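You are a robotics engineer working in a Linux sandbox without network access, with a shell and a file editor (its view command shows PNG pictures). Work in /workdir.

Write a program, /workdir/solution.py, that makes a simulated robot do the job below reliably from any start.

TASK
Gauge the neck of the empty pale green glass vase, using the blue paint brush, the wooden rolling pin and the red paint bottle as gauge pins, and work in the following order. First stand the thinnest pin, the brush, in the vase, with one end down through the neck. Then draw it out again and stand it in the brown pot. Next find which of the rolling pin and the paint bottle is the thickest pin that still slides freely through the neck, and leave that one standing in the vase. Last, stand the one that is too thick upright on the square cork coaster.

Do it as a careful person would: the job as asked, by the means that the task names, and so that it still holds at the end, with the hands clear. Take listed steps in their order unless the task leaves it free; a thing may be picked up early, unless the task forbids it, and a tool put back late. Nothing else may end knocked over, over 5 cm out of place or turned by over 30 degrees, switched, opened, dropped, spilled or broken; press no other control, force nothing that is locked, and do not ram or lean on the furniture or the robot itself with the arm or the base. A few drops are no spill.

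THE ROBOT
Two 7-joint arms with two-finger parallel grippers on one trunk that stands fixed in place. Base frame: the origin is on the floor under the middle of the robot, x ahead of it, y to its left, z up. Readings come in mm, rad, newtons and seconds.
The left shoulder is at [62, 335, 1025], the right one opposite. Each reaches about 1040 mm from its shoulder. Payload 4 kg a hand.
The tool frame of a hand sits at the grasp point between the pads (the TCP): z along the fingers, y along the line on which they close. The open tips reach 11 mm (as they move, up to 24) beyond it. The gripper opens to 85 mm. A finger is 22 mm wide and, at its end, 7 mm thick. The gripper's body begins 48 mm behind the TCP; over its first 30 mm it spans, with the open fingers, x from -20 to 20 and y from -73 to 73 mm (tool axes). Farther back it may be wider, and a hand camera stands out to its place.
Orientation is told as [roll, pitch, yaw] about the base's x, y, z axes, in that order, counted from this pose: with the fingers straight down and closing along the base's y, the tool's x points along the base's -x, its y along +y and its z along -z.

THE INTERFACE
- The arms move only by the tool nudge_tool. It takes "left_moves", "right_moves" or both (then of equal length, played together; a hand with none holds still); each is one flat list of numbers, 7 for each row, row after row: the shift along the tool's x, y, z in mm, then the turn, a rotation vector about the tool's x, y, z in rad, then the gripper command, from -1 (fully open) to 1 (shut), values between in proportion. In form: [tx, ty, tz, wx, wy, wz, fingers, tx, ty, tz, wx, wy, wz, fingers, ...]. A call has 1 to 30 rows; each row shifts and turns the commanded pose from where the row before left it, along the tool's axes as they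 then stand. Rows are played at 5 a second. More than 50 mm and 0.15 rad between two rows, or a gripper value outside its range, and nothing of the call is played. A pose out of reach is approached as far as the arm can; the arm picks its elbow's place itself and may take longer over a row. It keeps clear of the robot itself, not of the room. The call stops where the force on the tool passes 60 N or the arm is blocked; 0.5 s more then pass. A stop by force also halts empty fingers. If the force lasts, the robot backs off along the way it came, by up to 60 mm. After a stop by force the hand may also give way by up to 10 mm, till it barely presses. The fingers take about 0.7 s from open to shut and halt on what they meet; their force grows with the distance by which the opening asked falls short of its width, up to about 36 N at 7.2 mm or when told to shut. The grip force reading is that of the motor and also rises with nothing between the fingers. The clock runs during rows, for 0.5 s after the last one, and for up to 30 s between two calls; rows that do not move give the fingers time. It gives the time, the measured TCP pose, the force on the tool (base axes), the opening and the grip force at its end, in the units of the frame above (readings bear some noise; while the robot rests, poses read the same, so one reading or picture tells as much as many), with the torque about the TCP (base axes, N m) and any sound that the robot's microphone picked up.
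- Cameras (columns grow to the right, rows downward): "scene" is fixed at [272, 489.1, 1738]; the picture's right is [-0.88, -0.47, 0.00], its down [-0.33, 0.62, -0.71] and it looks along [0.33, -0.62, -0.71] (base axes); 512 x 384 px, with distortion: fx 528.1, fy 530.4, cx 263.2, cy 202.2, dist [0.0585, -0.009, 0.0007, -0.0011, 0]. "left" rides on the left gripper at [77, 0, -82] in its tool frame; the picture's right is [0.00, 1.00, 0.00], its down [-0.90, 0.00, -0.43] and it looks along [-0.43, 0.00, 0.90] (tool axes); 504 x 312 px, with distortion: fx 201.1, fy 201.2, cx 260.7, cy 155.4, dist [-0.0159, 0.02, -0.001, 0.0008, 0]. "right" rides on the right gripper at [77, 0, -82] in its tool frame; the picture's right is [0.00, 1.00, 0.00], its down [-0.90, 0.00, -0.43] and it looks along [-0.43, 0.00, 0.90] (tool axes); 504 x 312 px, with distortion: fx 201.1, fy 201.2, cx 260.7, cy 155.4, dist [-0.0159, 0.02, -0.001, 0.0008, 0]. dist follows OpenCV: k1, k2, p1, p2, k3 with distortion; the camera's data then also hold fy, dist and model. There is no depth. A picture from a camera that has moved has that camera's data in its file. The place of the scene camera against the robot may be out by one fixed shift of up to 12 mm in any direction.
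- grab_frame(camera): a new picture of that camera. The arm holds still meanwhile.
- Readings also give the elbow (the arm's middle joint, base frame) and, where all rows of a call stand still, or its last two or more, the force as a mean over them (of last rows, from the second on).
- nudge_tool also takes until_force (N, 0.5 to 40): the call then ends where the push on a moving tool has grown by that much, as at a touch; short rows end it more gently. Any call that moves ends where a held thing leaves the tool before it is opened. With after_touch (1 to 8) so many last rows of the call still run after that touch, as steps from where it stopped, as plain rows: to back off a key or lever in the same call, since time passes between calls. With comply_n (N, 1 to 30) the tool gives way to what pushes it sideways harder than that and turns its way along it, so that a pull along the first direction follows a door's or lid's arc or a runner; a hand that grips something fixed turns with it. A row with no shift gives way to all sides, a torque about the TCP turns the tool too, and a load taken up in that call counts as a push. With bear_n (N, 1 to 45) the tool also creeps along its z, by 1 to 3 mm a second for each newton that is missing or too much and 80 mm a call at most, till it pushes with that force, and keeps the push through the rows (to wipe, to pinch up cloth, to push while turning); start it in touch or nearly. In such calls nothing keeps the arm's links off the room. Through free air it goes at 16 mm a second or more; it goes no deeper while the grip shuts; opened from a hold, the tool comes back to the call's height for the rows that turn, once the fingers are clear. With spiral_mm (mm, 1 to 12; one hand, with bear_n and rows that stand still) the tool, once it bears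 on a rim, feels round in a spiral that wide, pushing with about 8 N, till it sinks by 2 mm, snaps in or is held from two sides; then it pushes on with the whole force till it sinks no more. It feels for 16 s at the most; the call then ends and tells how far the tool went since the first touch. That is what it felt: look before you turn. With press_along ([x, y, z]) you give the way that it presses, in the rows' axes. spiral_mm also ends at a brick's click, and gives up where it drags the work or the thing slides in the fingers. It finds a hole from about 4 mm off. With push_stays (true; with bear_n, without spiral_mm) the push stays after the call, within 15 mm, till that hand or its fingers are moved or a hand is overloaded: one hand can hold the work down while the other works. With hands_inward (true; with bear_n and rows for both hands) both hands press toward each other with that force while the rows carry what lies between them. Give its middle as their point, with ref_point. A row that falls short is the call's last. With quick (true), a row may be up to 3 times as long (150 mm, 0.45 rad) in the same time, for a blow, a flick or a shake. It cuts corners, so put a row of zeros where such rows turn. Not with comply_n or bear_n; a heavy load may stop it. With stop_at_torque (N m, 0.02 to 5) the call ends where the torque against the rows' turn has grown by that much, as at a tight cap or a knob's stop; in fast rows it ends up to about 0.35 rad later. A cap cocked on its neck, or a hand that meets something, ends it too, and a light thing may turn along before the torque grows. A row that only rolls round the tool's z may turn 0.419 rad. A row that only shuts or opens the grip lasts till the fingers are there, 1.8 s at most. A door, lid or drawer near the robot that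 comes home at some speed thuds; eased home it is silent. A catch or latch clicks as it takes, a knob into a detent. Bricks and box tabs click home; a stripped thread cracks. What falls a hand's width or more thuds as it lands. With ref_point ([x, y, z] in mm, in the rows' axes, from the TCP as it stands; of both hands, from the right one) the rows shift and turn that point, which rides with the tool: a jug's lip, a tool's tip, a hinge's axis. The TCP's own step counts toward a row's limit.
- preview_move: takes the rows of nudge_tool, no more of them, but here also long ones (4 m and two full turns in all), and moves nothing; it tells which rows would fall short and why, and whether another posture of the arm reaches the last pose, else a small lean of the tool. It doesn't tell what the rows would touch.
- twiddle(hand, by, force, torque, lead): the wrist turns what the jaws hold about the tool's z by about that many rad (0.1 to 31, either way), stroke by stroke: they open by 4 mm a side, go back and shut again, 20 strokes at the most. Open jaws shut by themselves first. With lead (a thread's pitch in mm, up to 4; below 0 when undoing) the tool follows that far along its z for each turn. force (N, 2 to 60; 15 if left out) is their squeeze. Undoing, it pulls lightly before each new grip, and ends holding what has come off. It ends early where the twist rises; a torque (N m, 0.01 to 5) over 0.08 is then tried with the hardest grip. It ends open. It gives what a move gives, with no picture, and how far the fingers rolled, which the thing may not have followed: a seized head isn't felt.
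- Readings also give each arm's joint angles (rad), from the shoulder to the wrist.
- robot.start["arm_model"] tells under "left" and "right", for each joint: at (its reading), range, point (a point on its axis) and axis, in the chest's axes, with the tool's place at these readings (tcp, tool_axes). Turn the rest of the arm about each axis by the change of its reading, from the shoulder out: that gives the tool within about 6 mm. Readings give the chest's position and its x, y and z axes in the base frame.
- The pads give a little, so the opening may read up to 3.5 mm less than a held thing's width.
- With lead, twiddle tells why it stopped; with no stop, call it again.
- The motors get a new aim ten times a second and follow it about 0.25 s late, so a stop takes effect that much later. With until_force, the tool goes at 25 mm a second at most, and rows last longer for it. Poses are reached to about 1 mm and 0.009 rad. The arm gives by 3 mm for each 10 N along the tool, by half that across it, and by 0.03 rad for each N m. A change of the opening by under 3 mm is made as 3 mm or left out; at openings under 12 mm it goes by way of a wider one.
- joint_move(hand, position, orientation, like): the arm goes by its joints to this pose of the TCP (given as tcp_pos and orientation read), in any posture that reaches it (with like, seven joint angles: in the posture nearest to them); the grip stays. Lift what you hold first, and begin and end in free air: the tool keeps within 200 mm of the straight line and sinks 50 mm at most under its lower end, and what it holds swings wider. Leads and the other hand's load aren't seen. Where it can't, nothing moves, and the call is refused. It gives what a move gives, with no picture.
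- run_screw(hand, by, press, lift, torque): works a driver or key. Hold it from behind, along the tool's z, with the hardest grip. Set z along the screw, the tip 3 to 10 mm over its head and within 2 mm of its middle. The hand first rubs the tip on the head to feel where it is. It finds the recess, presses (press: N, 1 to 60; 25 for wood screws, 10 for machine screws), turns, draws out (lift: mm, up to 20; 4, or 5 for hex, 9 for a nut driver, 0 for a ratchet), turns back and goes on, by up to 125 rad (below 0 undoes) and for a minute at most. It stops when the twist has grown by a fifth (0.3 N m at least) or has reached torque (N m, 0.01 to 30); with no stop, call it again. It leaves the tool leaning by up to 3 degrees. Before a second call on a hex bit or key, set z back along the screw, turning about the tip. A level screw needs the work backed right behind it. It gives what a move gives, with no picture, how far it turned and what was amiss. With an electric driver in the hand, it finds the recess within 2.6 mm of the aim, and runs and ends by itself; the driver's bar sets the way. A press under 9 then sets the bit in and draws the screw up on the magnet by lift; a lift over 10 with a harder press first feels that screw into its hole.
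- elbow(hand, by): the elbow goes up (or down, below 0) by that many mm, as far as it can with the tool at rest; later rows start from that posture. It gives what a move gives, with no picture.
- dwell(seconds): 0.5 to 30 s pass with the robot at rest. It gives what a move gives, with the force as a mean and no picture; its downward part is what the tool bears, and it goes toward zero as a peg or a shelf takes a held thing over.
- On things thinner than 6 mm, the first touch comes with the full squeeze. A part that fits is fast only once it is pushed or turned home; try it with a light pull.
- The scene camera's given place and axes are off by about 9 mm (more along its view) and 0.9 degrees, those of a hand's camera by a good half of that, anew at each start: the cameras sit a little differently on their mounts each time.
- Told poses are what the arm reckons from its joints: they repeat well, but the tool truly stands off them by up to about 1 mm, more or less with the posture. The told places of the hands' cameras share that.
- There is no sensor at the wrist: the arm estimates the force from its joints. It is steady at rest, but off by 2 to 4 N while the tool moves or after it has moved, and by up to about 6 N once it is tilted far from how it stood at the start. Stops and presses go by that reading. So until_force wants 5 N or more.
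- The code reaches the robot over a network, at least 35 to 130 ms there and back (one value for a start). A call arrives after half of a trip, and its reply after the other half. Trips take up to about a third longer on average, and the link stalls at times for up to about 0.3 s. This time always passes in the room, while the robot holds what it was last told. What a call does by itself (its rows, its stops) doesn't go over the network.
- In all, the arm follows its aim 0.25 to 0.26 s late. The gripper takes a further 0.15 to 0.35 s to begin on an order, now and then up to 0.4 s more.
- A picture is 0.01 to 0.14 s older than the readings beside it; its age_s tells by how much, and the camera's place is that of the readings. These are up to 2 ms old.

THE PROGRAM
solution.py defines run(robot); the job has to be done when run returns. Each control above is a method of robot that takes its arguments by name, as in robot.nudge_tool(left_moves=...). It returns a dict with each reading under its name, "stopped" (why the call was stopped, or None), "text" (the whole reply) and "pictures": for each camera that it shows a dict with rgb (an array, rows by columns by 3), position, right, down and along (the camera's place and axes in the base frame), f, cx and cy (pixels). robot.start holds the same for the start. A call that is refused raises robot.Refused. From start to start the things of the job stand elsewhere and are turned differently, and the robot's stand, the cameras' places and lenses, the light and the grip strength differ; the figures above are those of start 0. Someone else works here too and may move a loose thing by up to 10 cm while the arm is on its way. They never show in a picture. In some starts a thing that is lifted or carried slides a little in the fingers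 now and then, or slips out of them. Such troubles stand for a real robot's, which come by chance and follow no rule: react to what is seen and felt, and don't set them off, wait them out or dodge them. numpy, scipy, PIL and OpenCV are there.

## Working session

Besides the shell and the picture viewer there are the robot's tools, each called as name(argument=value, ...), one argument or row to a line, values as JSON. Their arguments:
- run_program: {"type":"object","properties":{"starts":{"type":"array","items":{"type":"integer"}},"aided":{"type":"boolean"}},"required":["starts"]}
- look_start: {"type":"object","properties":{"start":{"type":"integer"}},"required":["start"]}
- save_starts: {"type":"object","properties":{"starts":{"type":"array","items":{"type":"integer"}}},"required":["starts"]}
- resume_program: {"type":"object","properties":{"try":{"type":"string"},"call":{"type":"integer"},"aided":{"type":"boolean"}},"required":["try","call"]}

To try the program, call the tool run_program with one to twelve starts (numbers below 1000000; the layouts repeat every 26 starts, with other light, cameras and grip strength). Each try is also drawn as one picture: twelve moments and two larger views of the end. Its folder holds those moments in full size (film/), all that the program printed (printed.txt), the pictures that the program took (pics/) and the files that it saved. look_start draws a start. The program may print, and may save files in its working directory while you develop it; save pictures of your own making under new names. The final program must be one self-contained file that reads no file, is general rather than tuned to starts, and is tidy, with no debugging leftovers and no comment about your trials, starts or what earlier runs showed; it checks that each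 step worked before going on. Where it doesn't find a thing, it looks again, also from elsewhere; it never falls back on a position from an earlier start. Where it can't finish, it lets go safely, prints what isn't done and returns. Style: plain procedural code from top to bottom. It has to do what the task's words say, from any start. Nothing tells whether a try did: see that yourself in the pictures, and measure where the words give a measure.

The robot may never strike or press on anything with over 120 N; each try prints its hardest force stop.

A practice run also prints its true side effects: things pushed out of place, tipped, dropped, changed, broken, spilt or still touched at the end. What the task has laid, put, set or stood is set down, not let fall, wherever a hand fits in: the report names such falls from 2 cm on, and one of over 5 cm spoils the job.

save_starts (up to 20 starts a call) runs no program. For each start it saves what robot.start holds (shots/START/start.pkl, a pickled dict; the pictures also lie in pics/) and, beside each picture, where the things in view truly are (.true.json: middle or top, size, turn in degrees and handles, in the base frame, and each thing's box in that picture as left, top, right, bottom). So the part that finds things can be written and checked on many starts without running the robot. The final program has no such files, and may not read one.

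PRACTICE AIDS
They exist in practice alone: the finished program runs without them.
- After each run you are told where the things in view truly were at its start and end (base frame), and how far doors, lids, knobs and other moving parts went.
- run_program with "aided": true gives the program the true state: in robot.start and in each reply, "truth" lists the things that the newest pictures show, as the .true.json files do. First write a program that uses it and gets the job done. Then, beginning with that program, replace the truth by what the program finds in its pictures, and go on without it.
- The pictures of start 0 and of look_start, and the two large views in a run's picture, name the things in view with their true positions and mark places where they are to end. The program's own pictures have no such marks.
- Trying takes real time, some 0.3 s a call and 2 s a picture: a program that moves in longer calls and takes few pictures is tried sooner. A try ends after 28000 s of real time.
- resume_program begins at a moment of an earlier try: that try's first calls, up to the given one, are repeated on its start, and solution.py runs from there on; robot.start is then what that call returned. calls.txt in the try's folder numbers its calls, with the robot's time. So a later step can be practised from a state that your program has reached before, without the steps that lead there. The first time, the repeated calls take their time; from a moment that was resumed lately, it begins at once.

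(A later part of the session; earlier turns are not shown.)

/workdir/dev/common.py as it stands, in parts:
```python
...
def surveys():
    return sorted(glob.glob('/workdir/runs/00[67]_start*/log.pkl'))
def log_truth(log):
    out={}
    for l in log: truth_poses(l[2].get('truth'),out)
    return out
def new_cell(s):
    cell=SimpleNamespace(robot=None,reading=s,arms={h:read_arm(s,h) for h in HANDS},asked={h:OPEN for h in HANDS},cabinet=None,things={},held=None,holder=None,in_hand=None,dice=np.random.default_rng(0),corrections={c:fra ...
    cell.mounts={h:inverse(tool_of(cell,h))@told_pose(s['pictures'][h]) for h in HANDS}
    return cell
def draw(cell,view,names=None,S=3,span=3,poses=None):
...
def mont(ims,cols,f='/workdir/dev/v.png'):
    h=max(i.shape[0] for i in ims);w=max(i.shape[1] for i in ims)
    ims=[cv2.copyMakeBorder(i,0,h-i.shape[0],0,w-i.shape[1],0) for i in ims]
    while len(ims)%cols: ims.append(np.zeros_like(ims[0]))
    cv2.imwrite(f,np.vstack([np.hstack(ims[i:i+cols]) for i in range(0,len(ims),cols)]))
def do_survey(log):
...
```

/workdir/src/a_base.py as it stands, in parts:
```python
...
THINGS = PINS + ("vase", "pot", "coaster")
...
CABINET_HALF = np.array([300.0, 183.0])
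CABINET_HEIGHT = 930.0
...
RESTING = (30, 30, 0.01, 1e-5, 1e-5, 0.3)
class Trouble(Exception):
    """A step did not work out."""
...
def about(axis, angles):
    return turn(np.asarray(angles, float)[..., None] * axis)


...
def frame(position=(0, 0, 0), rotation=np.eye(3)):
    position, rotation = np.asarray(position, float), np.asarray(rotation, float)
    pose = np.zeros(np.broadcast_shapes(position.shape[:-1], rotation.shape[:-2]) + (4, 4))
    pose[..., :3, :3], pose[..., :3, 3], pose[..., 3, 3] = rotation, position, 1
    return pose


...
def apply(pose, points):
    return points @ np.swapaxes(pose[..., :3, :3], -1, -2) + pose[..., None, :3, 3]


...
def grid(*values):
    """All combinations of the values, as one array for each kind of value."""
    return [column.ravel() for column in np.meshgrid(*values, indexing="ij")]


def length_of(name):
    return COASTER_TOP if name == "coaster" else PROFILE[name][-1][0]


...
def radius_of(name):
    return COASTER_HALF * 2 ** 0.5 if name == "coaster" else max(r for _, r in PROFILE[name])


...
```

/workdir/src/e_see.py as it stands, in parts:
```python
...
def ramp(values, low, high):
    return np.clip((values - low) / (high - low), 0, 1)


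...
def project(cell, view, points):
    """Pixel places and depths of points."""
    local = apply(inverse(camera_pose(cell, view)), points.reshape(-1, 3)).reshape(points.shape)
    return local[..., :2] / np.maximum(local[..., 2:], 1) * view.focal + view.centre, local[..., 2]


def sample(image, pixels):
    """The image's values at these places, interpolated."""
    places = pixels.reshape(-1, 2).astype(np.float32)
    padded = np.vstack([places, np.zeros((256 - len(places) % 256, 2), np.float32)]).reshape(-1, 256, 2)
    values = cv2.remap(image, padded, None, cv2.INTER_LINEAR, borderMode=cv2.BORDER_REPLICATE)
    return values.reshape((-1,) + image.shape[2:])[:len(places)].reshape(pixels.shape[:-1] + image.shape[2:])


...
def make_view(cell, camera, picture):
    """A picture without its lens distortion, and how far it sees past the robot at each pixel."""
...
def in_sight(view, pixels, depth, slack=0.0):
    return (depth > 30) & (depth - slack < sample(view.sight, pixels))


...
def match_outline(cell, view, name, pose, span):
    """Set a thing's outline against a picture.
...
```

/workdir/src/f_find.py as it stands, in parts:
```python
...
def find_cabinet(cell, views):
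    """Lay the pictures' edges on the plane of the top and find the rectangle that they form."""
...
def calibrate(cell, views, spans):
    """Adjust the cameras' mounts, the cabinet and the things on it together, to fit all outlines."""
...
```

```bash
cd /workdir; cat src/e_see.py src/f_find.py
```

```text
# ---------------------------------------------------------------- pictures

def ramp(values, low, high):
    return np.clip((values - low) / (high - low), 0, 1)


def told_pose(picture):
    axes = np.column_stack([picture["right"], picture["down"], picture["along"]])
    return frame(picture["position"], Rotation.from_matrix(axes).as_matrix())


def camera_pose(cell, view):
    return view.told @ cell.corrections[view.camera]


def project(cell, view, points):
    """Pixel places and depths of points."""
    local = apply(inverse(camera_pose(cell, view)), points.reshape(-1, 3)).reshape(points.shape)
    return local[..., :2] / np.maximum(local[..., 2:], 1) * view.focal + view.centre, local[..., 2]


def sample(image, pixels):
    """The image's values at these places, interpolated."""
    places = pixels.reshape(-1, 2).astype(np.float32)
    padded = np.vstack([places, np.zeros((256 - len(places) % 256, 2), np.float32)]).reshape(-1, 256, 2)
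    values = cv2.remap(image, padded, None, cv2.INTER_LINEAR, borderMode=cv2.BORDER_REPLICATE)
    return values.reshape((-1,) + image.shape[2:])[:len(places)].reshape(pixels.shape[:-1] + image.shape[2:])


def first_hits(origin, rays, spheres):
    """How far unit rays run before they meet one of the spheres."""
    offsets = spheres[:, :3] - origin
    middle = rays @ offsets.T
    half_chord = spheres[:, 3] ** 2 - (offsets ** 2).sum(axis=1) + middle ** 2
    entry = middle - np.sqrt(np.maximum(half_chord, 0))
    return np.where((half_chord > 0) & (entry > 0), entry, 1e4).min(axis=1)


def make_view(cell, camera, picture):
    """A picture without its lens distortion, and how far it sees past the robot at each pixel."""
    focal = np.array([picture["f"], picture.get("fy", picture["f"])])
    centre = np.array([picture["cx"], picture["cy"]])
    matrix = np.array([[focal[0], 0, centre[0]], [0, focal[1], centre[1]], [0, 0, 1]])
    height, width = picture["rgb"].shape[:2]
    maps = cv2.initUndistortRectifyMap(matrix, np.array(picture.get("dist", np.zeros(5)), float), None,
                                       matrix, (width, height), cv2.CV_32FC1)
    rgb = cv2.remap(picture["rgb"].astype(np.float32), *maps, cv2.INTER_CUBIC, borderMode=cv2.BORDER_REPLICATE)
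    view = SimpleNamespace(camera=camera, told=told_pose(picture), focal=focal, centre=centre, rgb=rgb)
    spheres = []
    for hand in HANDS:
        on_tool = np.vstack([pad_spheres(opening_of(cell, hand)), body_spheres(opening_of(cell, hand))])
        if hand == camera:
            on_tool = on_tool[on_tool[:, 0] < 50]
        spheres.append(placed(tool_of(cell, hand), on_tool))
        spheres.append(link_spheres(forward(cell.arms[hand], joints_of(cell, hand)[None])[1])[0])
    rows, columns = grid(np.arange(1.5, height, 4), np.arange(1.5, width, 4))
    rays = unit(np.column_stack([(np.column_stack([columns, rows]) - centre) / focal, np.ones(len(rows))]))
    local = placed(inverse(camera_pose(cell, view)), np.vstack(spheres))
    sight = (first_hits(np.zeros(3), rays, local) * rays[:, 2]).reshape(len(np.unique(rows)), -1)
    sight = cv2.resize(sight.astype(np.float32), (width, height), interpolation=cv2.INTER_NEAREST)
    view.sight = cv2.erode(sight, np.ones((5, 5), np.uint8))
    view.sight[:3] = view.sight[-3:] = view.sight[:, :3] = view.sight[:, -3:] = 0
    return view


def take_view(cell, camera):
    return make_view(cell, camera, cell.robot.grab_frame(camera=camera)["pictures"][camera])


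def in_sight(view, pixels, depth, slack=0.0):
    return (depth > 30) & (depth - slack < sample(view.sight, pixels))


def read_colours(cell, view):
    """Balance the picture on the cabinet's white top and rate each pixel for each thing's colour."""
    top = np.column_stack(grid(np.linspace(-0.9, 0.9, 40), np.linspace(-0.85, 0.85, 25), [0]))
    pixels, depth = project(cell, view, apply(cell.cabinet, top * [*CABINET_HALF, 0]))
    colours = sample(view.rgb, pixels[in_sight(view, pixels, depth)])
    if len(colours) > 150 or view.camera not in cell.whites:
        colours = colours if len(colours) > 150 else view.rgb.reshape(-1, 3)
        cell.whites[view.camera] = np.median(colours[colours.min(axis=1) >= np.median(colours.min(axis=1))], axis=0)
    view.rgb = np.maximum(view.rgb / cell.whites[view.camera].astype(np.float32) / 1.0, 0)
    view.light = view.rgb.mean(axis=2)
    red, green, blue = np.moveaxis(view.rgb / (3 * view.light[..., None] + 0.1), 2, 0)
    greenness = cv2.GaussianBlur(green - (red + blue) / 2, (0, 0), 0.9)
    tan = ramp(red - green, 0.22, 0.15) * ramp(view.light, 0.2, 0.35)
    view.colours = {"blue": ramp(blue - red, 0.06, 0.16) * ramp(blue - green, 0.02, 0.08),
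                    "red": ramp(red - green, 0.25, 0.42),
                    "wood": ramp(red - blue, 0.06, 0.12) * tan,
                    "cork": ramp(red - blue, 0.13, 0.19) * tan,
                    "green": ramp(greenness, 0.006, 0.018) * ramp(view.light, 0.15, 0.3),
                    "dark": ramp(view.light, 0.5, 0.28) * ramp(red - green, 0.45, 0.33) * ramp(blue - red, 0.2, 0.1)}
    view.distances = {colour: cv2.distanceTransform((rating < 0.5).astype(np.uint8), cv2.DIST_L2, 3)
                      for colour, rating in view.colours.items()}
    return view


# ---------------------------------------------------------------- outlines

def round_outline(profile, eye):
    """Points and normals on the silhouette of a round body, for an eye in its frame."""
    heights, radii = np.transpose(profile)
    slopes = -np.arctan2(np.diff(radii), np.diff(heights))
    distance, bearing = np.hypot(eye[0], eye[1]), np.arctan2(eye[1], eye[0])
    z = np.arange(heights[0] + 2, heights[-1], 5.0)
    r, slope = np.interp(z, heights, radii), slopes[np.searchsorted(heights, z) - 1]
    cosine = (r - np.tan(slope) * (eye[2] - z)) / max(distance, 1e-6)
    seen = np.abs(cosine) < 1
    parts = [np.column_stack([z, r, slope, side * np.arccos(np.clip(cosine, -1, 1))])[seen] for side in (-1, 1)]
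    limits = np.concatenate([[-np.pi / 2], slopes, [np.pi / 2]])
    for i, (z, r) in enumerate(profile):
        angle = np.linspace(-np.pi, np.pi, int(8 + r), endpoint=False)
        slope = np.arctan((r - distance * np.cos(angle)) / (eye[2] - z + 1e-6))
        seen = (slope > limits[i]) & (slope < limits[i + 1])
        parts.append(np.column_stack([np.full_like(angle, z), np.full_like(angle, r), slope, angle])[seen])
    z, r, slope, angle = np.vstack(parts).T
    outward = np.column_stack([np.cos(angle + bearing), np.sin(angle + bearing), np.zeros(len(angle))])
    return r[:, None] * outward + z[:, None] * Z, np.cos(slope)[:, None] * outward + np.sin(slope)[:, None] * Z


def square_outline(low, high, height, count):
    """Points on the sides of a level rectangle, and the normals there."""
    shares = np.linspace(0.06, 0.94, count)[:, None]
    corners = np.array([(*low, height), (high[0], low[1], height), (*high, height), (low[0], high[1], height)])
    points = [corners[i - 1] + (corners[i] - corners[i - 1]) * shares for i in range(4)]
    return np.vstack(points), np.repeat([-X, -Y, X, Y], count, axis=0)


def outlines(name, eye):
    """The coloured parts of a thing's silhouette, as colour, points and normals in its frame."""
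    if name == "cabinet":
        return [("seam", *square_outline(*SEAMS, 0, 30))]
    if name == "coaster":
        return [("cork", *square_outline((-COASTER_HALF,) * 2, (COASTER_HALF,) * 2, COASTER_TOP - 1, 12))]
    found = []
    for colour, low, high in COLOURS[name]:
        profile = PROFILE[name]
        if name == "brush":
            profile = [(z, r) for z, r in profile if low <= z <= high]
        points, normals = round_outline(profile, eye)
        keep = (points[:, 2] >= low) & (points[:, 2] <= high)
        if name == "vase":
            rays = (points + 2.5 * normals - eye)[:, None]
            passed = eye + rays * np.linspace(0.55, 1.45, 60)[:, None]
            inside = np.hypot(passed[..., 0], passed[..., 1]) < radius_at(name, passed[..., 2])
            keep &= ~(inside & (passed[..., 2] > 0) & (passed[..., 2] < length_of(name))).any(axis=1)
        found.append((colour, points[keep], normals[keep]))
    return found


def edge_offsets(view, colour, pixels, normals, span):
    """How far along each normal, within the span, the colour ends or a seam runs; nan where it doesn't."""
    steps = np.arange(-span - 3, span + 3.1, 0.5)
    lines = pixels[:, None] + steps[:, None] * normals[:, None]
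    middle = np.arange(6, len(steps) - 6)
    if colour == "seam":
        sideways = np.array([-3, -1.5, 0, 1.5, 3])[:, None, None, None] * normals[:, None, ::-1] * [1, -1]
        light = sample(view.light, lines + sideways).mean(axis=0)
        flanks = np.minimum(light[:, middle - 4], light[:, middle + 4])
        response = (flanks - light[:, middle]) / 0.08 * (flanks > 0.6)
        sharpness = np.maximum(np.minimum(np.roll(light, 4, 1), np.roll(light, -4, 1)) - light, 0) ** 2
    else:
        rating = sample(view.colours[colour], lines)
        inner = np.max([rating[:, middle - k] for k in (1, 2, 3)], axis=0)
        response = inner - np.mean([rating[:, middle + k] for k in (1, 2, 3, 4, 5)], axis=0)
        response = response + 0.3 * (rating[:, middle - 1] - rating[:, middle + 1])
        rgb = sample(view.rgb, lines)
        sharpness = ((np.roll(rgb, 1, 1) - np.roll(rgb, -1, 1)) ** 2).sum(axis=2) ** 1.5
        if colour in ("green", "wood", "cork"):
            sharpness = np.maximum(np.roll(rating, 1, 1) - np.roll(rating, -1, 1), 0) ** 2
    best = np.argmax(np.minimum(response, 1.5) * (1 - 0.3 * (steps[middle] / span) ** 2), axis=1)
    weights = sharpness * (np.abs(steps - steps[middle][best][:, None]) < 1.6) + 1e-12
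    offsets = weights @ steps / weights.sum(axis=1)
    return np.where(response[np.arange(len(best)), best] > 0.45, offsets, np.nan)


def match_outline(cell, view, name, pose, span):
    """Set a thing's outline against a picture.

    Gives, for each point of it that is in sight, the point, the change of its offset for each mm
    that it moves, and the offset in pixels to the edge that was found.
    """
    camera = camera_pose(cell, view)
    eye = camera[:3, 3]
    screens = [thing_spheres(other, cell.things[other]) for other in ("pot", "bottle", "rolling pin")
               if other != name and other in cell.things and (other, name) != ("pot", "brush")]
    matches = [np.empty((0, 7))]
    for colour, points, normals in outlines(name, apply(inverse(pose), eye[None])[0]):
        points, normals = apply(pose, points), normals @ pose[:3, :3].T
        pixels, depth = project(cell, view, points)
        if name in ("cabinet", "coaster"):
            across = unit(np.cross(np.cross(Z, normals), points - eye))
            normals = across * np.sign((across * normals).sum(axis=1, keepdims=True))
        local = normals @ camera[:3, :3]
        flat = np.linalg.norm(local[:, :2], axis=1, keepdims=True)
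        directions = local[:, :2] / np.maximum(flat, 1e-6)
        keep = in_sight(view, pixels, depth) & in_sight(view, pixels + 3 * directions, depth)
        if screens:
            keep &= first_hits(eye, unit(points - eye), np.vstack(screens)) > np.linalg.norm(points - eye, axis=1)
        if keep.any():
            gains = normals[keep] / flat[keep] * view.focal[0] / depth[keep, None]
            offsets = edge_offsets(view, colour, pixels[keep], directions[keep], span)
            matches.append(np.column_stack([points[keep], gains, offsets]))
    matches = np.vstack(matches)
    return matches[:, :3], matches[:, 3:6], matches[:, 6]


def twist_slopes(pivot, points, gains):
    """How the offsets change with a shift and a turn about the pivot frame's axes."""
    return np.hstack([gains @ pivot[:3, :3], np.cross(points - pivot[:3, 3], gains) @ pivot[:3, :3]])


def twisted(pose, pivot, twist):
    return pivot @ frame(twist[:3], turn(twist[3:])) @ inverse(pivot) @ pose


def robust_solve(slopes, offsets, spreads, drift, span):
    """The step that best explains the offsets, given the unknowns' spreads and their drift so far."""
    step, prior = np.zeros(len(spreads)), 1 / np.square(spreads)
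    normal = np.diag(prior)
    for scale in np.geomspace(span, max(span / 5, 0.6), 5):
        weights = 1 / (1 + ((offsets - slopes @ step) / scale) ** 2) ** 2 / EDGE_NOISE ** 2
        normal = slopes.T @ (slopes * weights[:, None]) + np.diag(prior)
        step = np.linalg.solve(normal, slopes.T @ (weights * offsets) - prior * drift)
    return step, np.linalg.inv(normal)


def fit_thing(cell, views, name, pose, spreads, axes=np.eye(3), spans=(7, 4, 2.5, 2.5)):
    """Fit a thing to its outlines. The spreads say how freely it shifts along and turns about the axes."""
    drift, covariance = np.zeros(6), np.diag(np.square(spreads))
    for span in spans:
        pivot = frame(axis_points(name, pose, 3)[1], axes)
        points, gains, offsets = map(np.concatenate, zip(*(match_outline(cell, view, name, pose, span)
                                                           for view in views)))
        found = np.isfinite(offsets)
        slopes = twist_slopes(pivot, points[found], gains[found])
        step, covariance = robust_solve(slopes, offsets[found], spreads, drift, span)
        pose, drift = twisted(pose, pivot, step), drift + step
    agreeing = np.count_nonzero(np.abs(offsets[found] - slopes @ step) < 1.3)
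    ends = twist_slopes(pivot, np.repeat(axis_points(name, pose), 3, axis=0), np.tile(np.eye(3), (2, 1)))
    doubt = np.sqrt(np.diag(ends @ covariance @ ends.T).max())
    return SimpleNamespace(pose=pose, shown=len(offsets), support=agreeing / max(len(offsets), 20), doubt=doubt)


# ---------------------------------------------------------------- finding things

def probe_points(name):
    """Points just inside a thing, by their colour."""
    if name == "coaster":
        return [("cork", np.column_stack(grid(*[np.linspace(-41, 41, 4)] * 2, [COASTER_TOP])))]
    probes = []
    for colour, low, high in COLOURS[name]:
        heights = np.linspace(low + 3, high - 3, int((high - low) / 22) + 2)
        radii = radius_at(name, heights)[:, None] - 4
        sides = [0 * X] if name == "brush" else [X, Y, -X, -Y]
        probes.append((colour, np.vstack([heights[:, None] * Z + radii * side for side in sides])))
    return probes


def evidence(cell, views, probes, poses, blur):
    """For each pose, how well the probes fall on their colours in the pictures, from 0 to 1."""
    total, count = np.zeros((2, len(poses)))
    for colour, points in probes:
        points = apply(poses, points)
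        for view in views:
            pixels, depth = project(cell, view, points)
            seen = in_sight(view, pixels, depth)
            miss = sample(view.distances[colour], pixels) * depth / view.focal[0]
            total += (seen / (1 + (miss / blur) ** 2)).sum(axis=1)
            count += seen.sum(axis=1)
    unseen = len(views) * sum(len(points) for _, points in probes) - count
    return (total + 0.1 * unseen * 0.5) / (count + 0.1 * unseen + 1e-9)


def resting_poses(cell, views, name, lying):
    """Poses on the cabinet's top, upright or lying, at the spots where the thing's colour shows."""
    spots = np.column_stack(grid(*[np.arange(-half - 20, half + 21, 5) for half in CABINET_HALF], [0]))
    spots = apply(cell.cabinet, spots)
    colour, low, high = max(COLOURS[name], key=lambda part: part[2] - part[1])
    middle, rise = (low + high) / 2, radius_of(name)
    probe = Z * (rise if lying else middle)
    score = evidence(cell, views, [(colour, probe[None])], frame(spots), 8)
    spots = spots[np.argsort(-score)[:250 if lying else 900]]
    if name == "coaster":
        return frame(spots[:, None], about(Z, np.radians(np.arange(0, 90, 10)))).reshape(-1, 4, 4)
    if not lying:
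        return frame(spots)
    axes = about(Z, np.radians(np.arange(0, 180 if name == "rolling pin" else 360, 5))) @ X
    return along(spots[:, None] + rise * Z - middle * axes, axes).reshape(-1, 4, 4)


def find_cabinet(cell, views):
    """Lay the pictures' edges on the plane of the top and find the rectangle that they form."""
    cell_size = 4.0
    xs, ys = np.arange(0, 1400, cell_size), np.arange(-700, 700, cell_size)
    plane = np.column_stack(grid(xs, ys, [CABINET_HEIGHT]))
    total, count = np.zeros((2, len(plane)))
    for view in views:
        grey = np.log(cv2.GaussianBlur(view.rgb.mean(axis=2), (0, 0), 0.8) + 40)
        edges = ramp(np.hypot(*np.gradient(grey)), 0.008, 0.03)
        pixels, depth = project(cell, view, plane)
        seen = in_sight(view, pixels, depth)
        total, count = total + seen * sample(edges, pixels), count + seen
    edges = (total / (count + 1)).reshape(len(xs), len(ys)).astype(np.float32)
    edges = cv2.GaussianBlur(edges, (0, 0), 1)
    half = int(np.hypot(*CABINET_HALF) / cell_size) + 8
    patch = np.column_stack(grid(*[np.arange(-half, half + 1) * cell_size] * 2, [0]))
    best = (-np.inf, None)
    for heading in np.radians(np.arange(-90, 90, 1.5)):
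        beyond = (np.abs(patch @ about(Z, heading))[:, :2] - CABINET_HALF).max(axis=1)
        rim, inner = np.abs(beyond + 9) < 13, beyond < -30
        template = (rim / rim.sum() - inner / inner.sum()).reshape(2 * half + 1, -1).astype(np.float32)
        _, score, _, (j, i) = cv2.minMaxLoc(cv2.matchTemplate(edges, template, cv2.TM_CCORR))
        if score > best[0]:
            best = (score, frame((xs[i + half], ys[j + half], CABINET_HEIGHT), about(Z, heading)))
    if best[0] < 0.08:
        raise Trouble("the cabinet was not found")
    return best[1]


def aim_scene_camera(cell, view):
    """Turn the scene camera's model until the things fall on their colours."""
    turns = np.column_stack(grid(*[np.arange(-0.05, 0.051, 0.005)] * 2, [0]))
    camera = camera_pose(cell, view)
    seen_moves = camera @ frame(rotation=turn(-turns)) @ inverse(camera)
    scores = sum(evidence(cell, [view], probe_points(name), seen_moves @ pose, 6)
                 for name, pose in cell.things.items())
    cell.corrections["scene"] = cell.corrections["scene"] @ frame(rotation=turn(turns[np.argmax(scores)]))


def calibrate(cell, views, spans):
    """Adjust the cameras' mounts, the cabinet and the things on it together, to fit all outlines."""
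    cameras, bodies = list(cell.corrections), ["cabinet"] + list(cell.things)
    spreads = [[12] * 3 + [0.015] * 3 if camera == "scene" else [4] * 3 + [0.007] * 3 for camera in cameras]
    spreads += [[30, 30, 10, 1e-5, 1e-5, 0.1]] + [RESTING] * len(cell.things)
    spreads = np.array(spreads, float).ravel()
    drift, rise = np.zeros((len(spreads) // 6, 6)), 6 * len(cameras) + 2
    for span in spans:
        poses = dict(cell.things, cabinet=cell.cabinet)
        pivots = {name: frame(pose[:3, 3]) for name, pose in poses.items()}
        rows, measured = [], []
        for view, name in itertools.product(views, bodies):
            points, gains, offsets = match_outline(cell, view, name, poses[name], span)
            points, gains, offsets = (values[np.isfinite(offsets)] for values in (points, gains, offsets))
            slopes = np.zeros((len(points), len(drift), 6))
            slopes[:, cameras.index(view.camera)] = -twist_slopes(camera_pose(cell, view), points, gains)
            slopes[:, len(cameras) + bodies.index(name)] = twist_slopes(pivots[name], points, gains)
            slopes[:, len(cameras), 2] = gains[:, 2]
            rows.append(slopes.reshape(len(points), len(spreads)))
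            measured.append(offsets)
        for i, camera in enumerate(cameras):
            drift[i] = np.append(cell.corrections[camera][:3, 3], turn_vector(cell.corrections[camera][:3, :3]))
        step, _ = robust_solve(np.vstack(rows), np.concatenate(measured), spreads, drift.ravel(), span)
        steps = dict(zip(cameras + bodies, step.reshape(-1, 6)))
        for camera in cameras:
            cell.corrections[camera] = cell.corrections[camera] @ frame(steps[camera][:3], turn(steps[camera][3:]))
        cell.cabinet = twisted(cell.cabinet, pivots["cabinet"], steps["cabinet"])
        for name in cell.things:
            cell.things[name] = shifted(twisted(poses[name], pivots[name], steps[name]), step[rise] * Z)
```

```bash
cd /workdir; cat dev/common.py dev/t1.py dev/survey_tail.py
```

```text
import glob,pickle,time,sys,os
for _f in sorted(glob.glob('/workdir/src/[a-y]_*.py')): exec(compile(open(_f).read(),_f,'exec'))
np.set_printoptions(precision=2,suppress=True,linewidth=170)
TN={'paint brush':'brush','rolling pin':'rolling pin','paint bottle':'bottle','daisy vase':'vase','glazed pot':'pot','cork coaster':'coaster'}
def truth_poses(truth,out=None):
    out={} if out is None else out
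    for t in truth or []:
        if 'centre' not in t: continue
        c=np.array(t['centre']);y=np.radians(t['yaw'])
        if t['name']=='bunch of daisies': out['daisies']=frame(c);continue
        n=TN.get(t['name'])
        if n is None: continue
        if n in('brush','rolling pin'):
            a=np.array([np.cos(y),np.sin(y),0]);out[n]=along(c-a*length_of(n)/2,a)
        else: out[n]=frame(c-Z*length_of(n)/2,about(Z,y))
    return out
def surveys():
    return sorted(glob.glob('/workdir/runs/00[67]_start*/log.pkl'))
def log_truth(log):
    out={}
    for l in log: truth_poses(l[2].get('truth'),out)
    return out
def new_cell(s):
    cell=SimpleNamespace(robot=None,reading=s,arms={h:read_arm(s,h) for h in HANDS},asked={h:OPEN for h in HANDS},cabinet=None,things={},held=None,holder=None,in_hand=None,dice=np.random.default_rng(0),corrections={c:frame() for c in ('scene',)+HANDS},whites={})
    cell.mounts={h:inverse(tool_of(cell,h))@told_pose(s['pictures'][h]) for h in HANDS}
    return cell
def draw(cell,view,names=None,S=3,span=3,poses=None):
    im=cv2.resize(np.clip(view.rgb[:,:,::-1]*205,0,255).astype(np.uint8),None,fx=S,fy=S,interpolation=cv2.INTER_CUBIC)
    im[cv2.resize(view.sight,None,fx=S,fy=S,interpolation=cv2.INTER_NEAREST)<2000]//=np.array([2,1,1],np.uint8)
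    poses=poses or dict(cell.things,cabinet=cell.cabinet)
    for n in names or poses:
        P,G,O=match_outline(cell,view,n,poses[n],span)
        if not len(P): continue
        px,_=project(cell,view,P);d=unit((G@camera_pose(cell,view)[:3,:3])[:,:2])
        for p,dd,o in zip(px,d,O):
            f=lambda q: tuple(np.round((q+0.5)*S-0.5).astype(int))
            if np.isfinite(o): cv2.line(im,f(p),f(p+dd*o),(255,0,255),1);cv2.circle(im,f(p),1,(0,255,0),-1)
            else: cv2.circle(im,f(p),1,(0,0,255),-1)
    return im
def mont(ims,cols,f='/workdir/dev/v.png'):
    h=max(i.shape[0] for i in ims);w=max(i.shape[1] for i in ims)
    ims=[cv2.copyMakeBorder(i,0,h-i.shape[0],0,w-i.shape[1],0) for i in ims]
    while len(ims)%cols: ims.append(np.zeros_like(ims[0]))
    cv2.imwrite(f,np.vstack([np.hstack(ims[i:i+cols]) for i in range(0,len(ims),cols)]))
def do_survey(log):
    cell=new_cell(log[0][2]);views=[]
    for cam,c,r in log[1:]:
        cell.reading=r;views.append(make_view(cell,cam,c))
    hv=[v for v in views if v.camera!='scene']
    cell.cabinet=find_cabinet(cell,hv)
    for v in views[::-1]: read_colours(cell,v)
    sc={}
    for n in THINGS:
        c=resting_poses(cell,hv,n,n in('brush','rolling pin'))
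        e=evidence(cell,hv,probe_points(n),c,8);cell.things[n]=c[e.argmax()];sc[n]=e.max()
    calibrate(cell,hv,(7,5,3))
    aim_scene_camera(cell,views[-1])
    calibrate(cell,views,(5,3,2.5,2.5))
    return cell,views,sc
def errs(cell,T):
    out={}
    for n in THINGS:
        a,b=axis_points(n,cell.things[n]),axis_points(n,T[n])
        if n=='rolling pin' and np.linalg.norm(a[0]-b[0])>100: b=b[::-1]
        d=(a-b).mean(0)
        if n in('brush','rolling pin'): d=np.array([d@T[n][:3,2],d@T[n][:3,1],d[2]])
        out[n]=d
    return out
exec(open('/workdir/dev/common.py').read())
np.set_printoptions(precision=1)
for f in surveys():
    log=pickle.load(open(f,'rb'));T=log_truth(log);t=time.time()
    cell,views,sc=do_survey(log)
    print(f[14:-8],'%.1fs'%(time.time()-t),'cab',cell.cabinet[2,3].round(1),apply(inverse(cell.cabinet),T['daisies'][None,:3,3])[0,:2],np.degrees(turn_vector(cell.cabinet[:3,:3]))[2].round(2),*[f"{n[:3]}{d[:2]}{sc[n]:.2f}" for n,d in errs(cell,T).items()])
    if 'start6' in f: mont([draw(cell,views[i],S=2) for i in(3,4,6,8,9,11)],2)
import pickle,time
def told_pose(p): return frame(p['position'],Rotation.from_matrix(np.column_stack([p['right'],p['down'],p['along']])).as_matrix())
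def run(robot):
    np.set_printoptions(precision=2,suppress=True,linewidth=150)
    s=robot.start
    cell=SimpleNamespace(robot=robot,reading=s,arms={h:read_arm(s,h) for h in HANDS},asked={h:OPEN for h in HANDS},cabinet=None,things={},held=None,holder=None,in_hand=None,dice=np.random.default_rng(0))
    cell.mounts={h:inverse(tool_of(cell,h))@told_pose(s['pictures'][h]) for h in HANDS}
    log=[(c,s['pictures'][c],s) for c in ('scene','left','right')]
    def grab(c):
        x=robot.grab_frame(camera=c); log.append((c,x['pictures'][c],dict(cell.reading,truth=x.get('truth'))))
    for h in HANDS:
        t=tool_of(cell,h)
        if t[2,3]<1195: move_straight(cell,h,shifted(t,Z*(1200-t[2,3])))
    mid=np.array([680,0,930.])
    def go(h,target,dist,heading,dip,roll):
        a=grid([0,25,50,80],[-15,0,15],[-8,0,8],[-15,0,15])
        t=time.time();t0=cell.reading['time']
        ok=travel(cell,h,view_poses(cell,h,np.array(target,float),dist+a[0],*np.radians([heading+a[1],dip+a[2],roll+a[3]])),a[0]/50+(abs(a[1])+2*abs(a[2])+abs(a[3]))/30)
        if not ok: print('FAIL',h,target)
        grab(h)
    go('left',[650,60,930],560,-50,50,0)
    go('right',[680,-20,930],400,10,60,80)
    go('right',[720,-80,930],360,20,72,0)
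    go('right',[680,-20,930],400,40,55,-70)
    go('right',[680,-20,930],560,45,50,0)
    go('left',[640,60,930],400,-20,60,-80)
    go('left',[600,100,930],360,-30,72,0)
    go('left',[640,40,930],400,-45,55,70)
    go('left',[650,60,930],560,-50,50,0)
    grab('scene')
    pickle.dump(log,open('log.pkl','wb'))
```

View /workdir/start0/pics/000_scene.png

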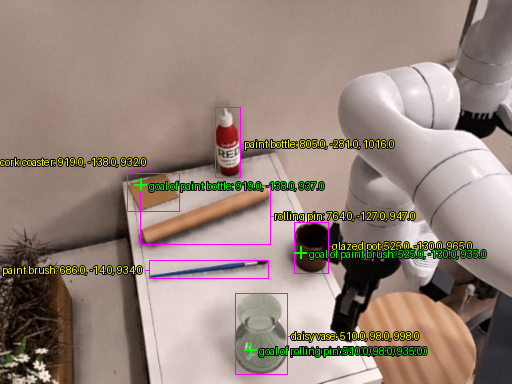

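```bash
cd /workdir; cat > dev/t2.py <<'E'
exec(open('/workdir/dev/common.py').read())
f=sys.argv[1]
log=pickle.load(open(f,'rb'))
mont([l[1]['rgb'][:,:,::-1].copy() for l in log[1:]],3)
E
python dev/t2.py runs/007_start22/log.pkl
```

```text
(no output)
```

View /workdir/dev/v.png

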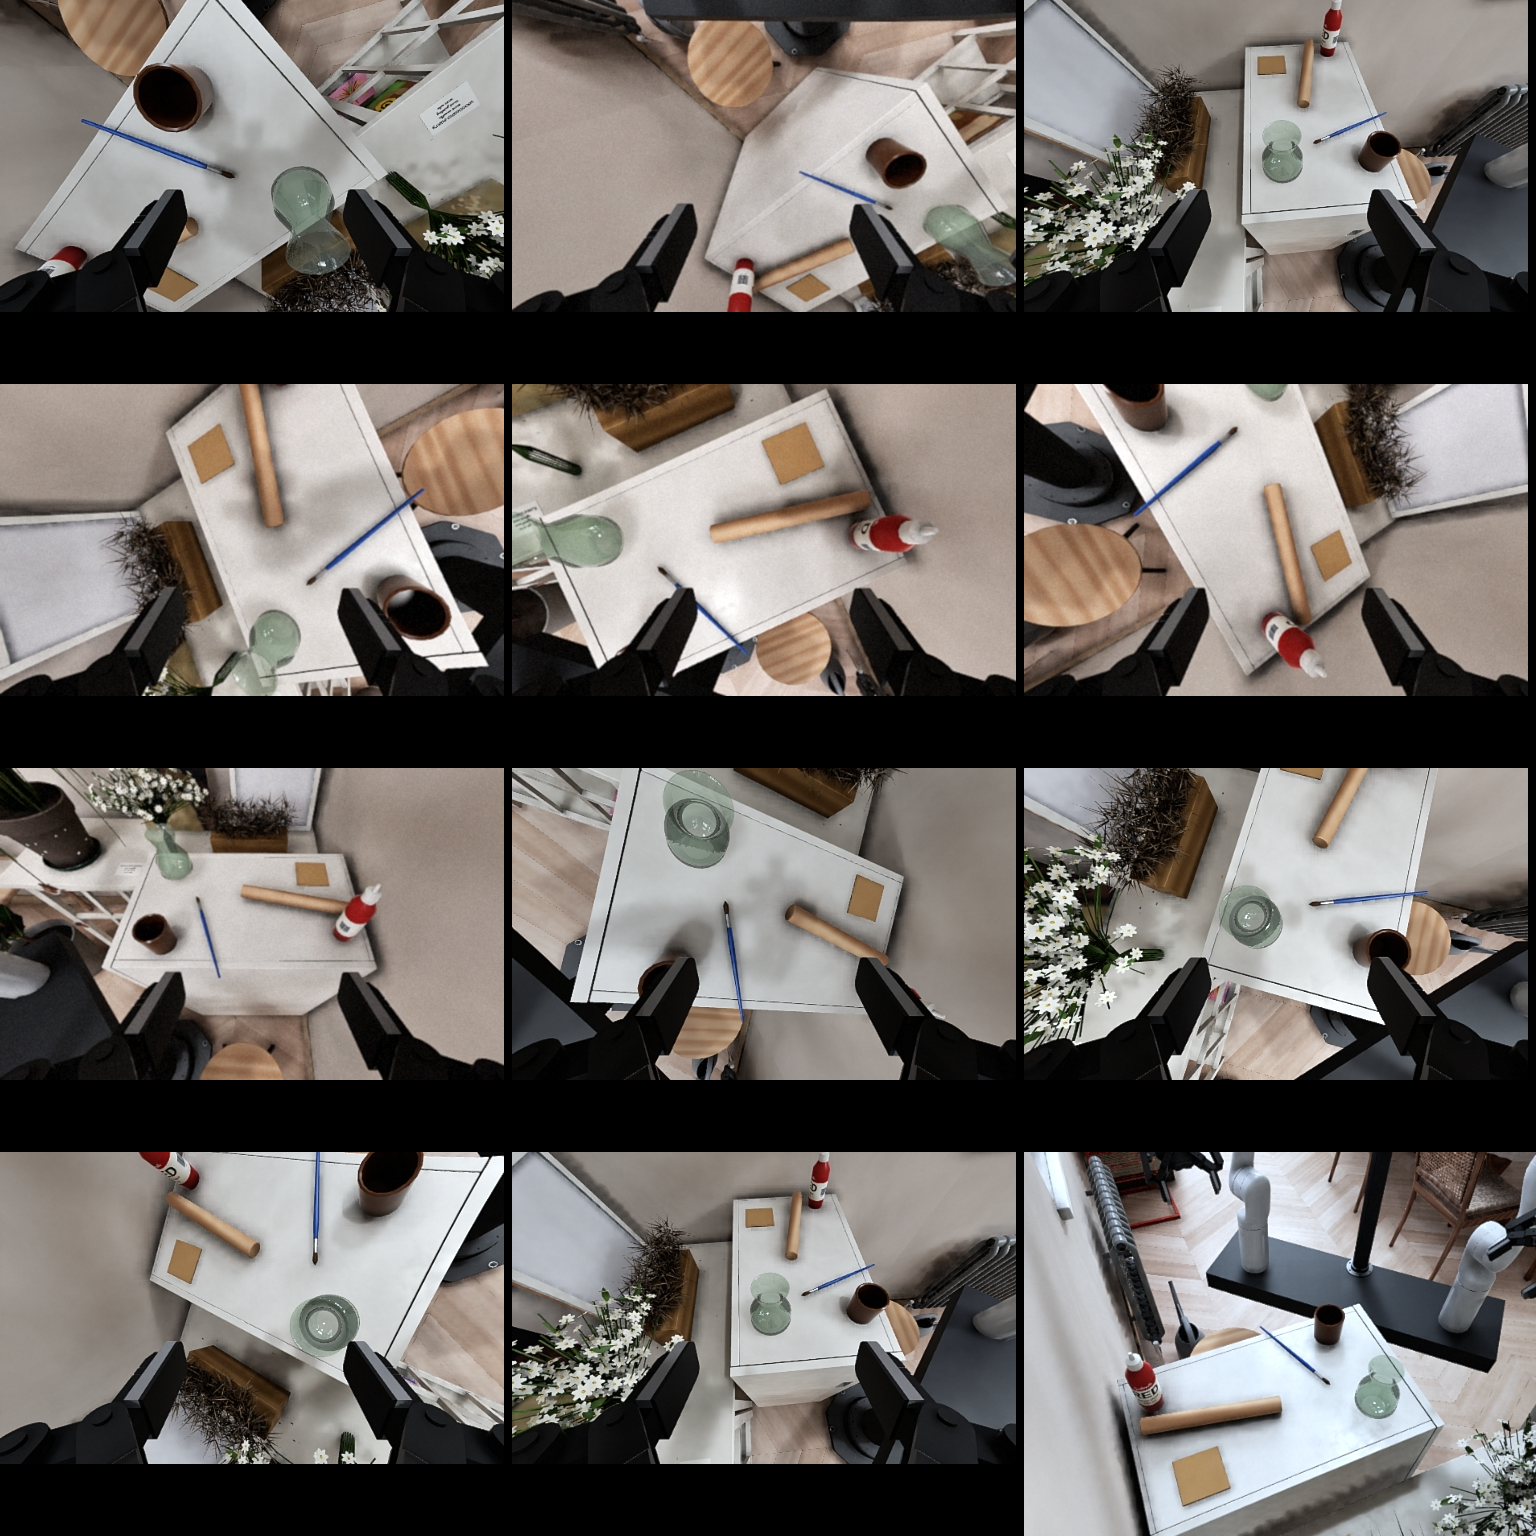

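```bash
cd /workdir; cat > dev/t3.py <<'E'
exec(open('/workdir/dev/common.py').read())
ims=[]
for f in surveys():
    log=pickle.load(open(f,'rb'));cell=new_cell(log[0][2]);views=[]
    for cam,c,r in log[1:]:
        cell.reading=r;views.append(make_view(cell,cam,c))
    views=[v for v in views if v.camera!='scene']
    cs=4.0
    xs, ys = np.arange(200, 1200, cs), np.arange(-500, 500, cs)
    plane = np.column_stack(grid(xs, ys, [CABINET_HEIGHT]))
    W=[]
    for v in views:
        rgb=cv2.GaussianBlur(v.rgb,(0,0),0.8)
        light=rgb.min(axis=2)
        white=np.percentile(light,92)
        px,d=project(cell,v,plane);seen=in_sight(v,px,d)
        W.append(np.where(seen,ramp(sample(light,px)/white,0.6,0.85),np.nan))
    W=np.array(W);n=np.isfinite(W).sum(0)
    m=(np.nansum(W,0)+0.3)/(n+1)
    ims.append(cv2.cvtColor((m.reshape(len(xs),-1)[::-1,::-1]*255).astype(np.uint8),cv2.COLOR_GRAY2BGR))
mont(ims,4)
E
python dev/t3.py
```

```text
(no output)
```

View /workdir/dev/v.png

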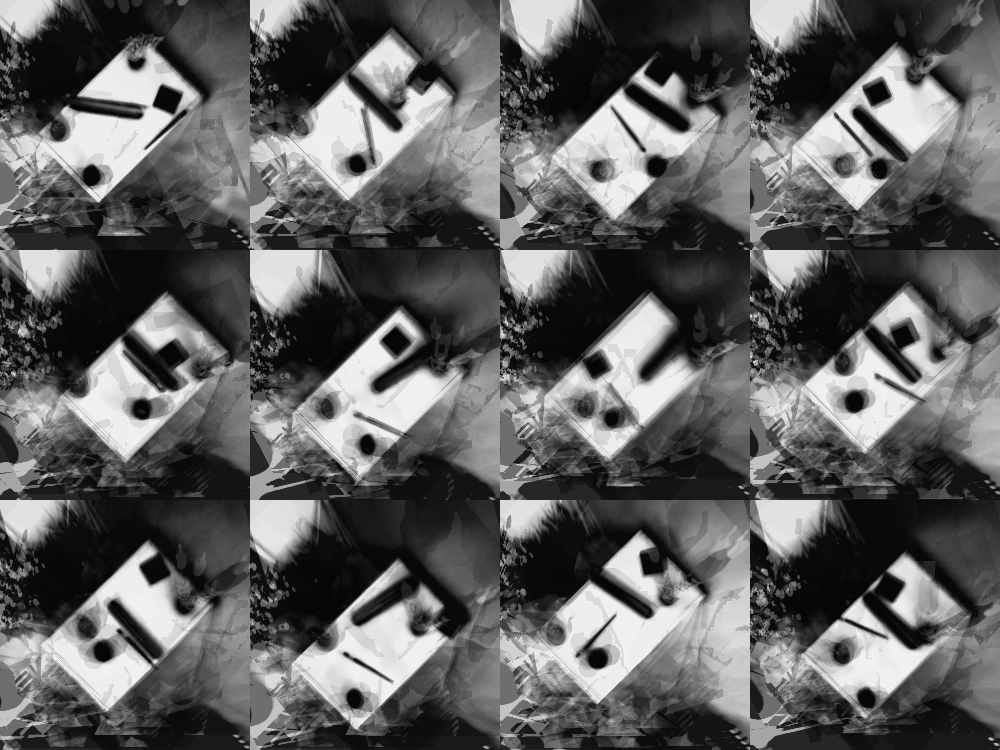

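```bash
cd /workdir; python - <<'E'
import re
s=open('src/f_find.py').read()
a=s.index('def find_cabinet');b=s.index('def aim_scene_camera')
new='''def find_cabinet(cell, views):
    """Lay the pictures on the plane of the top and find the white rectangle with its edges."""
    cell_size = 4.0
    xs, ys = np.arange(0, 1400, cell_size), np.arange(-700, 700, cell_size)
    plane = np.column_stack(grid(xs, ys, [CABINET_HEIGHT]))
    total, count = np.zeros((len(plane), 2)), np.ones((len(plane), 1))
    for view in views:
        light = cv2.GaussianBlur(view.rgb, (0, 0), 0.8).min(axis=2)
        white = ramp(light / np.percentile(light, 92), 0.5, 0.8)
        edges = ramp(np.hypot(*np.gradient(np.log(np.maximum(light, 0) + 40))), 0.008, 0.03)
        pixels, depth = project(cell, view, plane)
        seen = in_sight(view, pixels, depth)[:, None]
        total, count = total + seen * sample(np.dstack([white, edges]).astype(np.float32), pixels), count + seen
    layers = (total / count).reshape(len(xs), len(ys), 2).astype(np.float32)
    half = int(np.hypot(*CABINET_HALF) / cell_size) + 16
    patch = np.column_stack(grid(*[np.arange(-half, half + 1) * cell_size] * 2, [0]))
    best = (-np.inf, None)
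    for heading in np.radians(np.arange(-90, 90, 1.5)):
        beyond = (np.abs(patch @ about(Z, heading))[:, :2] - CABINET_HALF).max(axis=1)
        top, around, rim, inner, outer = (band / band.sum() for band in (
            (beyond > low) & (beyond <= high) for low, high in ((-200, 0), (0, 45), (-22, 4), (-50, -26), (8, 30))))
        template = np.column_stack([top - around, 1.5 * rim - inner - 0.5 * outer])
        template = template.reshape(2 * half + 1, -1, 2).astype(np.float32)
        _, score, _, (j, i) = cv2.minMaxLoc(cv2.matchTemplate(layers, template, cv2.TM_CCORR))
        if score > best[0]:
            best = (score, frame((xs[i + half], ys[j + half], CABINET_HEIGHT), about(Z, heading)))
    if best[0] < 0.3:
        raise Trouble("the cabinet was not found")
    return best[1]


'''
s=s[:a]+new+s[b:]
open('src/f_find.py','w').write(s)
s=open('src/e_see.py').read()
s=s.replace(' / 1.0, 0)',', 0)')
open('src/e_see.py','w').write(s)
E
sed -i 's/    if best\[0\] < 0.3:/    print("cab",best[0],best[1][:2,3])\n    if best[0] < 0.3:/' src/f_find.py; python dev/t1.py; sed -i '/print("cab"/d' src/f_find.py
```

```text
cab 0.7912470102310181 [732.  20.]
006_start3 2.5s cab 928.6 [-310.7  359.3] -45.12 bru[ 1.  -1.9]0.89 rol[-0.4 -0.9]0.99 bot[ 2.  -2.2]0.81 vas[ 1.6 -0.3]0.98 pot[-0.1 -0.5]0.99 coa[-0.1 -2.3]0.92
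cab 0.6428900957107544 [736.  20.]
006_start6 2.4s cab 931.9 [-308.   359.6] -45.01 bru[-0.5  0.4]0.78 rol[0.3 0.8]0.96 bot[-0.3 -0.3]0.76 vas[1.2 2.2]0.95 pot[-1.6  0.5]0.91 coa[-1.5 -2. ]0.69
cab 0.6904323101043701 [660. -48.]
007_start0 2.9s cab 929.8 [-308.   359.2] -45.01 bru[ 2.8 -0.6]0.86 rol[-0.4 -0.8]0.93 bot[ 0.7 -1.5]0.75 vas[-1.3  2.3]0.99 pot[-1.8  0.2]0.98 coa[-0.1  0.3]0.88
cab 0.6788321733474731 [696. -12.]
007_start15 2.4s cab 929.8 [-308.3  358.2] -44.9 bru[-45.9  -0.5]0.88 rol[-0.8  0.4]0.94 bot[ 3.4 -1.7]0.73 vas[-0.2  0.9]0.98 pot[-0.1  0.2]0.96 coa[ 5.2 -0.8]0.84
cab 0.7138243913650513 [692. -84.]
007_start17 2.5s cab 930.3 [-308.6  359.5] -44.83 bru[1.6 0.3]0.87 rol[ 1.  -1.6]0.96 bot[ 1.8 -2.5]0.74 vas[0.3 0.2]0.98 pot[-0.2 -0.4]0.98 coa[ 1.4 -0.7]0.92
cab 0.5646259784698486 [628. -16.]
007_start22 2.4s cab 927.5 [-310.6  356.8] -45.29 bru[1.4 0.1]0.87 rol[-1.9 -0.1]0.96 bot[ 0.1 -2.5]0.71 vas[1.1 1. ]0.99 pot[-0.6 -0.1]0.94 coa[ 1.4 -1.8]0.89
cab 0.6374866366386414 [692. -20.]
007_start24 2.4s cab 928.3 [-310.9  358.7] -45.15 bru[3.6 0.9]0.63 rol[ 2.4 -1.5]0.89 bot[-0.4 -3.7]0.72 vas[-0.3 -0.1]0.94 pot[ 0.1 -0.6]0.91 coa[2.2 0.3]0.77
cab 0.5623131990432739 [728. -48.]
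007_start33 2.2s cab 929.8 [-309.   358.8] -45.14 bru[0.7 1. ]0.84 rol[0.2 0.2]0.93 bot[-0.3 -1.7]0.70 vas[-0.1  0.7]0.95 pot[-2.   0.4]0.96 coa[-0.2 -0.3]0.85
cab 0.6586254239082336 [700. -12.]
007_start44 2.3s cab 930.8 [-308.   359.3] -44.98 bru[0.5 0.2]0.94 rol[-1.2  0.2]0.98 bot[ 0.3 -2. ]0.78 vas[-0.1  0.6]0.97 pot[-1.8  0. ]0.97 coa[ 0.1 -1.7]0.91
cab 0.663783848285675 [624. -12.]
007_start45 2.3s cab 929.4 [-309.3  358.7] -45.03 bru[2.6 0.1]0.91 rol[-0.9 -0.2]0.97 bot[ 0.5 -1.5]0.66 vas[0.4 0.7]0.98 pot[1.2 1.3]0.95 coa[1.9 1. ]0.80
cab 0.6198724508285522 [736.  16.]
007_start8 2.2s cab 928.7 [-307.9  359.1] -44.94 bru[ 1.6 -0.5]0.86 rol[-2.   0.5]0.98 bot[ 1.8 -1.8]0.78 vas[1.4 2.2]0.98 pot[0.1 0.2]0.98 coa[ 2.7 -1.3]0.84
cab 0.6672660708427429 [660. -48.]
007_start9 2.2s cab 928.9 [-308.9  359. ] -44.94 bru[ 1.7 -1. ]0.90 rol[ 0.  -1.4]0.99 bot[ 0.4 -1.5]0.68 vas[-0.   0.2]0.99 pot[0.4 0.2]0.96 coa[ 1.7 -0.2]0.89
```

```bash
cd /workdir; cat >> dev/common.py <<'E'
def truth_calibrated(log):
    """cell with things at the truth and the cameras fitted to them"""
    global RESTING
    cell,views,sc=do_survey(log);T=log_truth(log)
    for n in THINGS: cell.things[n]=T[n]
    cell.cabinet[2,3]=930
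    keep=RESTING;RESTING=(0.3,0.3,0.01,1e-5,1e-5,0.005)
    calibrate(cell,views,(4,3,2.5));RESTING=keep
    return cell,views,T
def crop(cell,view,name,S=8,pad=12,span=3,over=True):
    px,d=project(cell,view,np.vstack([apply(cell.things[name],np.array([[x,y,z]],float)) for x in(-radius_of(name),radius_of(name)) for y in(-radius_of(name),radius_of(name)) for z in (0,length_of(name))]))
    lo=np.maximum(px.min(0)-pad,0).astype(int);hi=(px.max(0)+pad).astype(int)
    im=draw(cell,view,[name] if over else [],S=S,span=span) if over else cv2.resize(np.clip(view.rgb[:,:,::-1]*205,0,255).astype(np.uint8),None,fx=S,fy=S,interpolation=cv2.INTER_CUBIC)
    return im[lo[1]*S:hi[1]*S,lo[0]*S:hi[0]*S]
E
cat > dev/t4.py <<'E'
exec(open('/workdir/dev/common.py').read())
name=sys.argv[1];ims=[]
for f in sys.argv[2:]:
    log=pickle.load(open(f'runs/{f}/log.pkl','rb'))
    cell,views,T=truth_calibrated(log)
    for v in views[2:]:
        P,G,O=match_outline(cell,v,name,cell.things[name],3)
        if len(P)>25: ims.append(crop(cell,v,name,S=4,pad=4)[:420,:420])
mont(ims[:16],4)
E
python dev/t4.py vase 007_start9 007_start44
```

```text
(no output)
```

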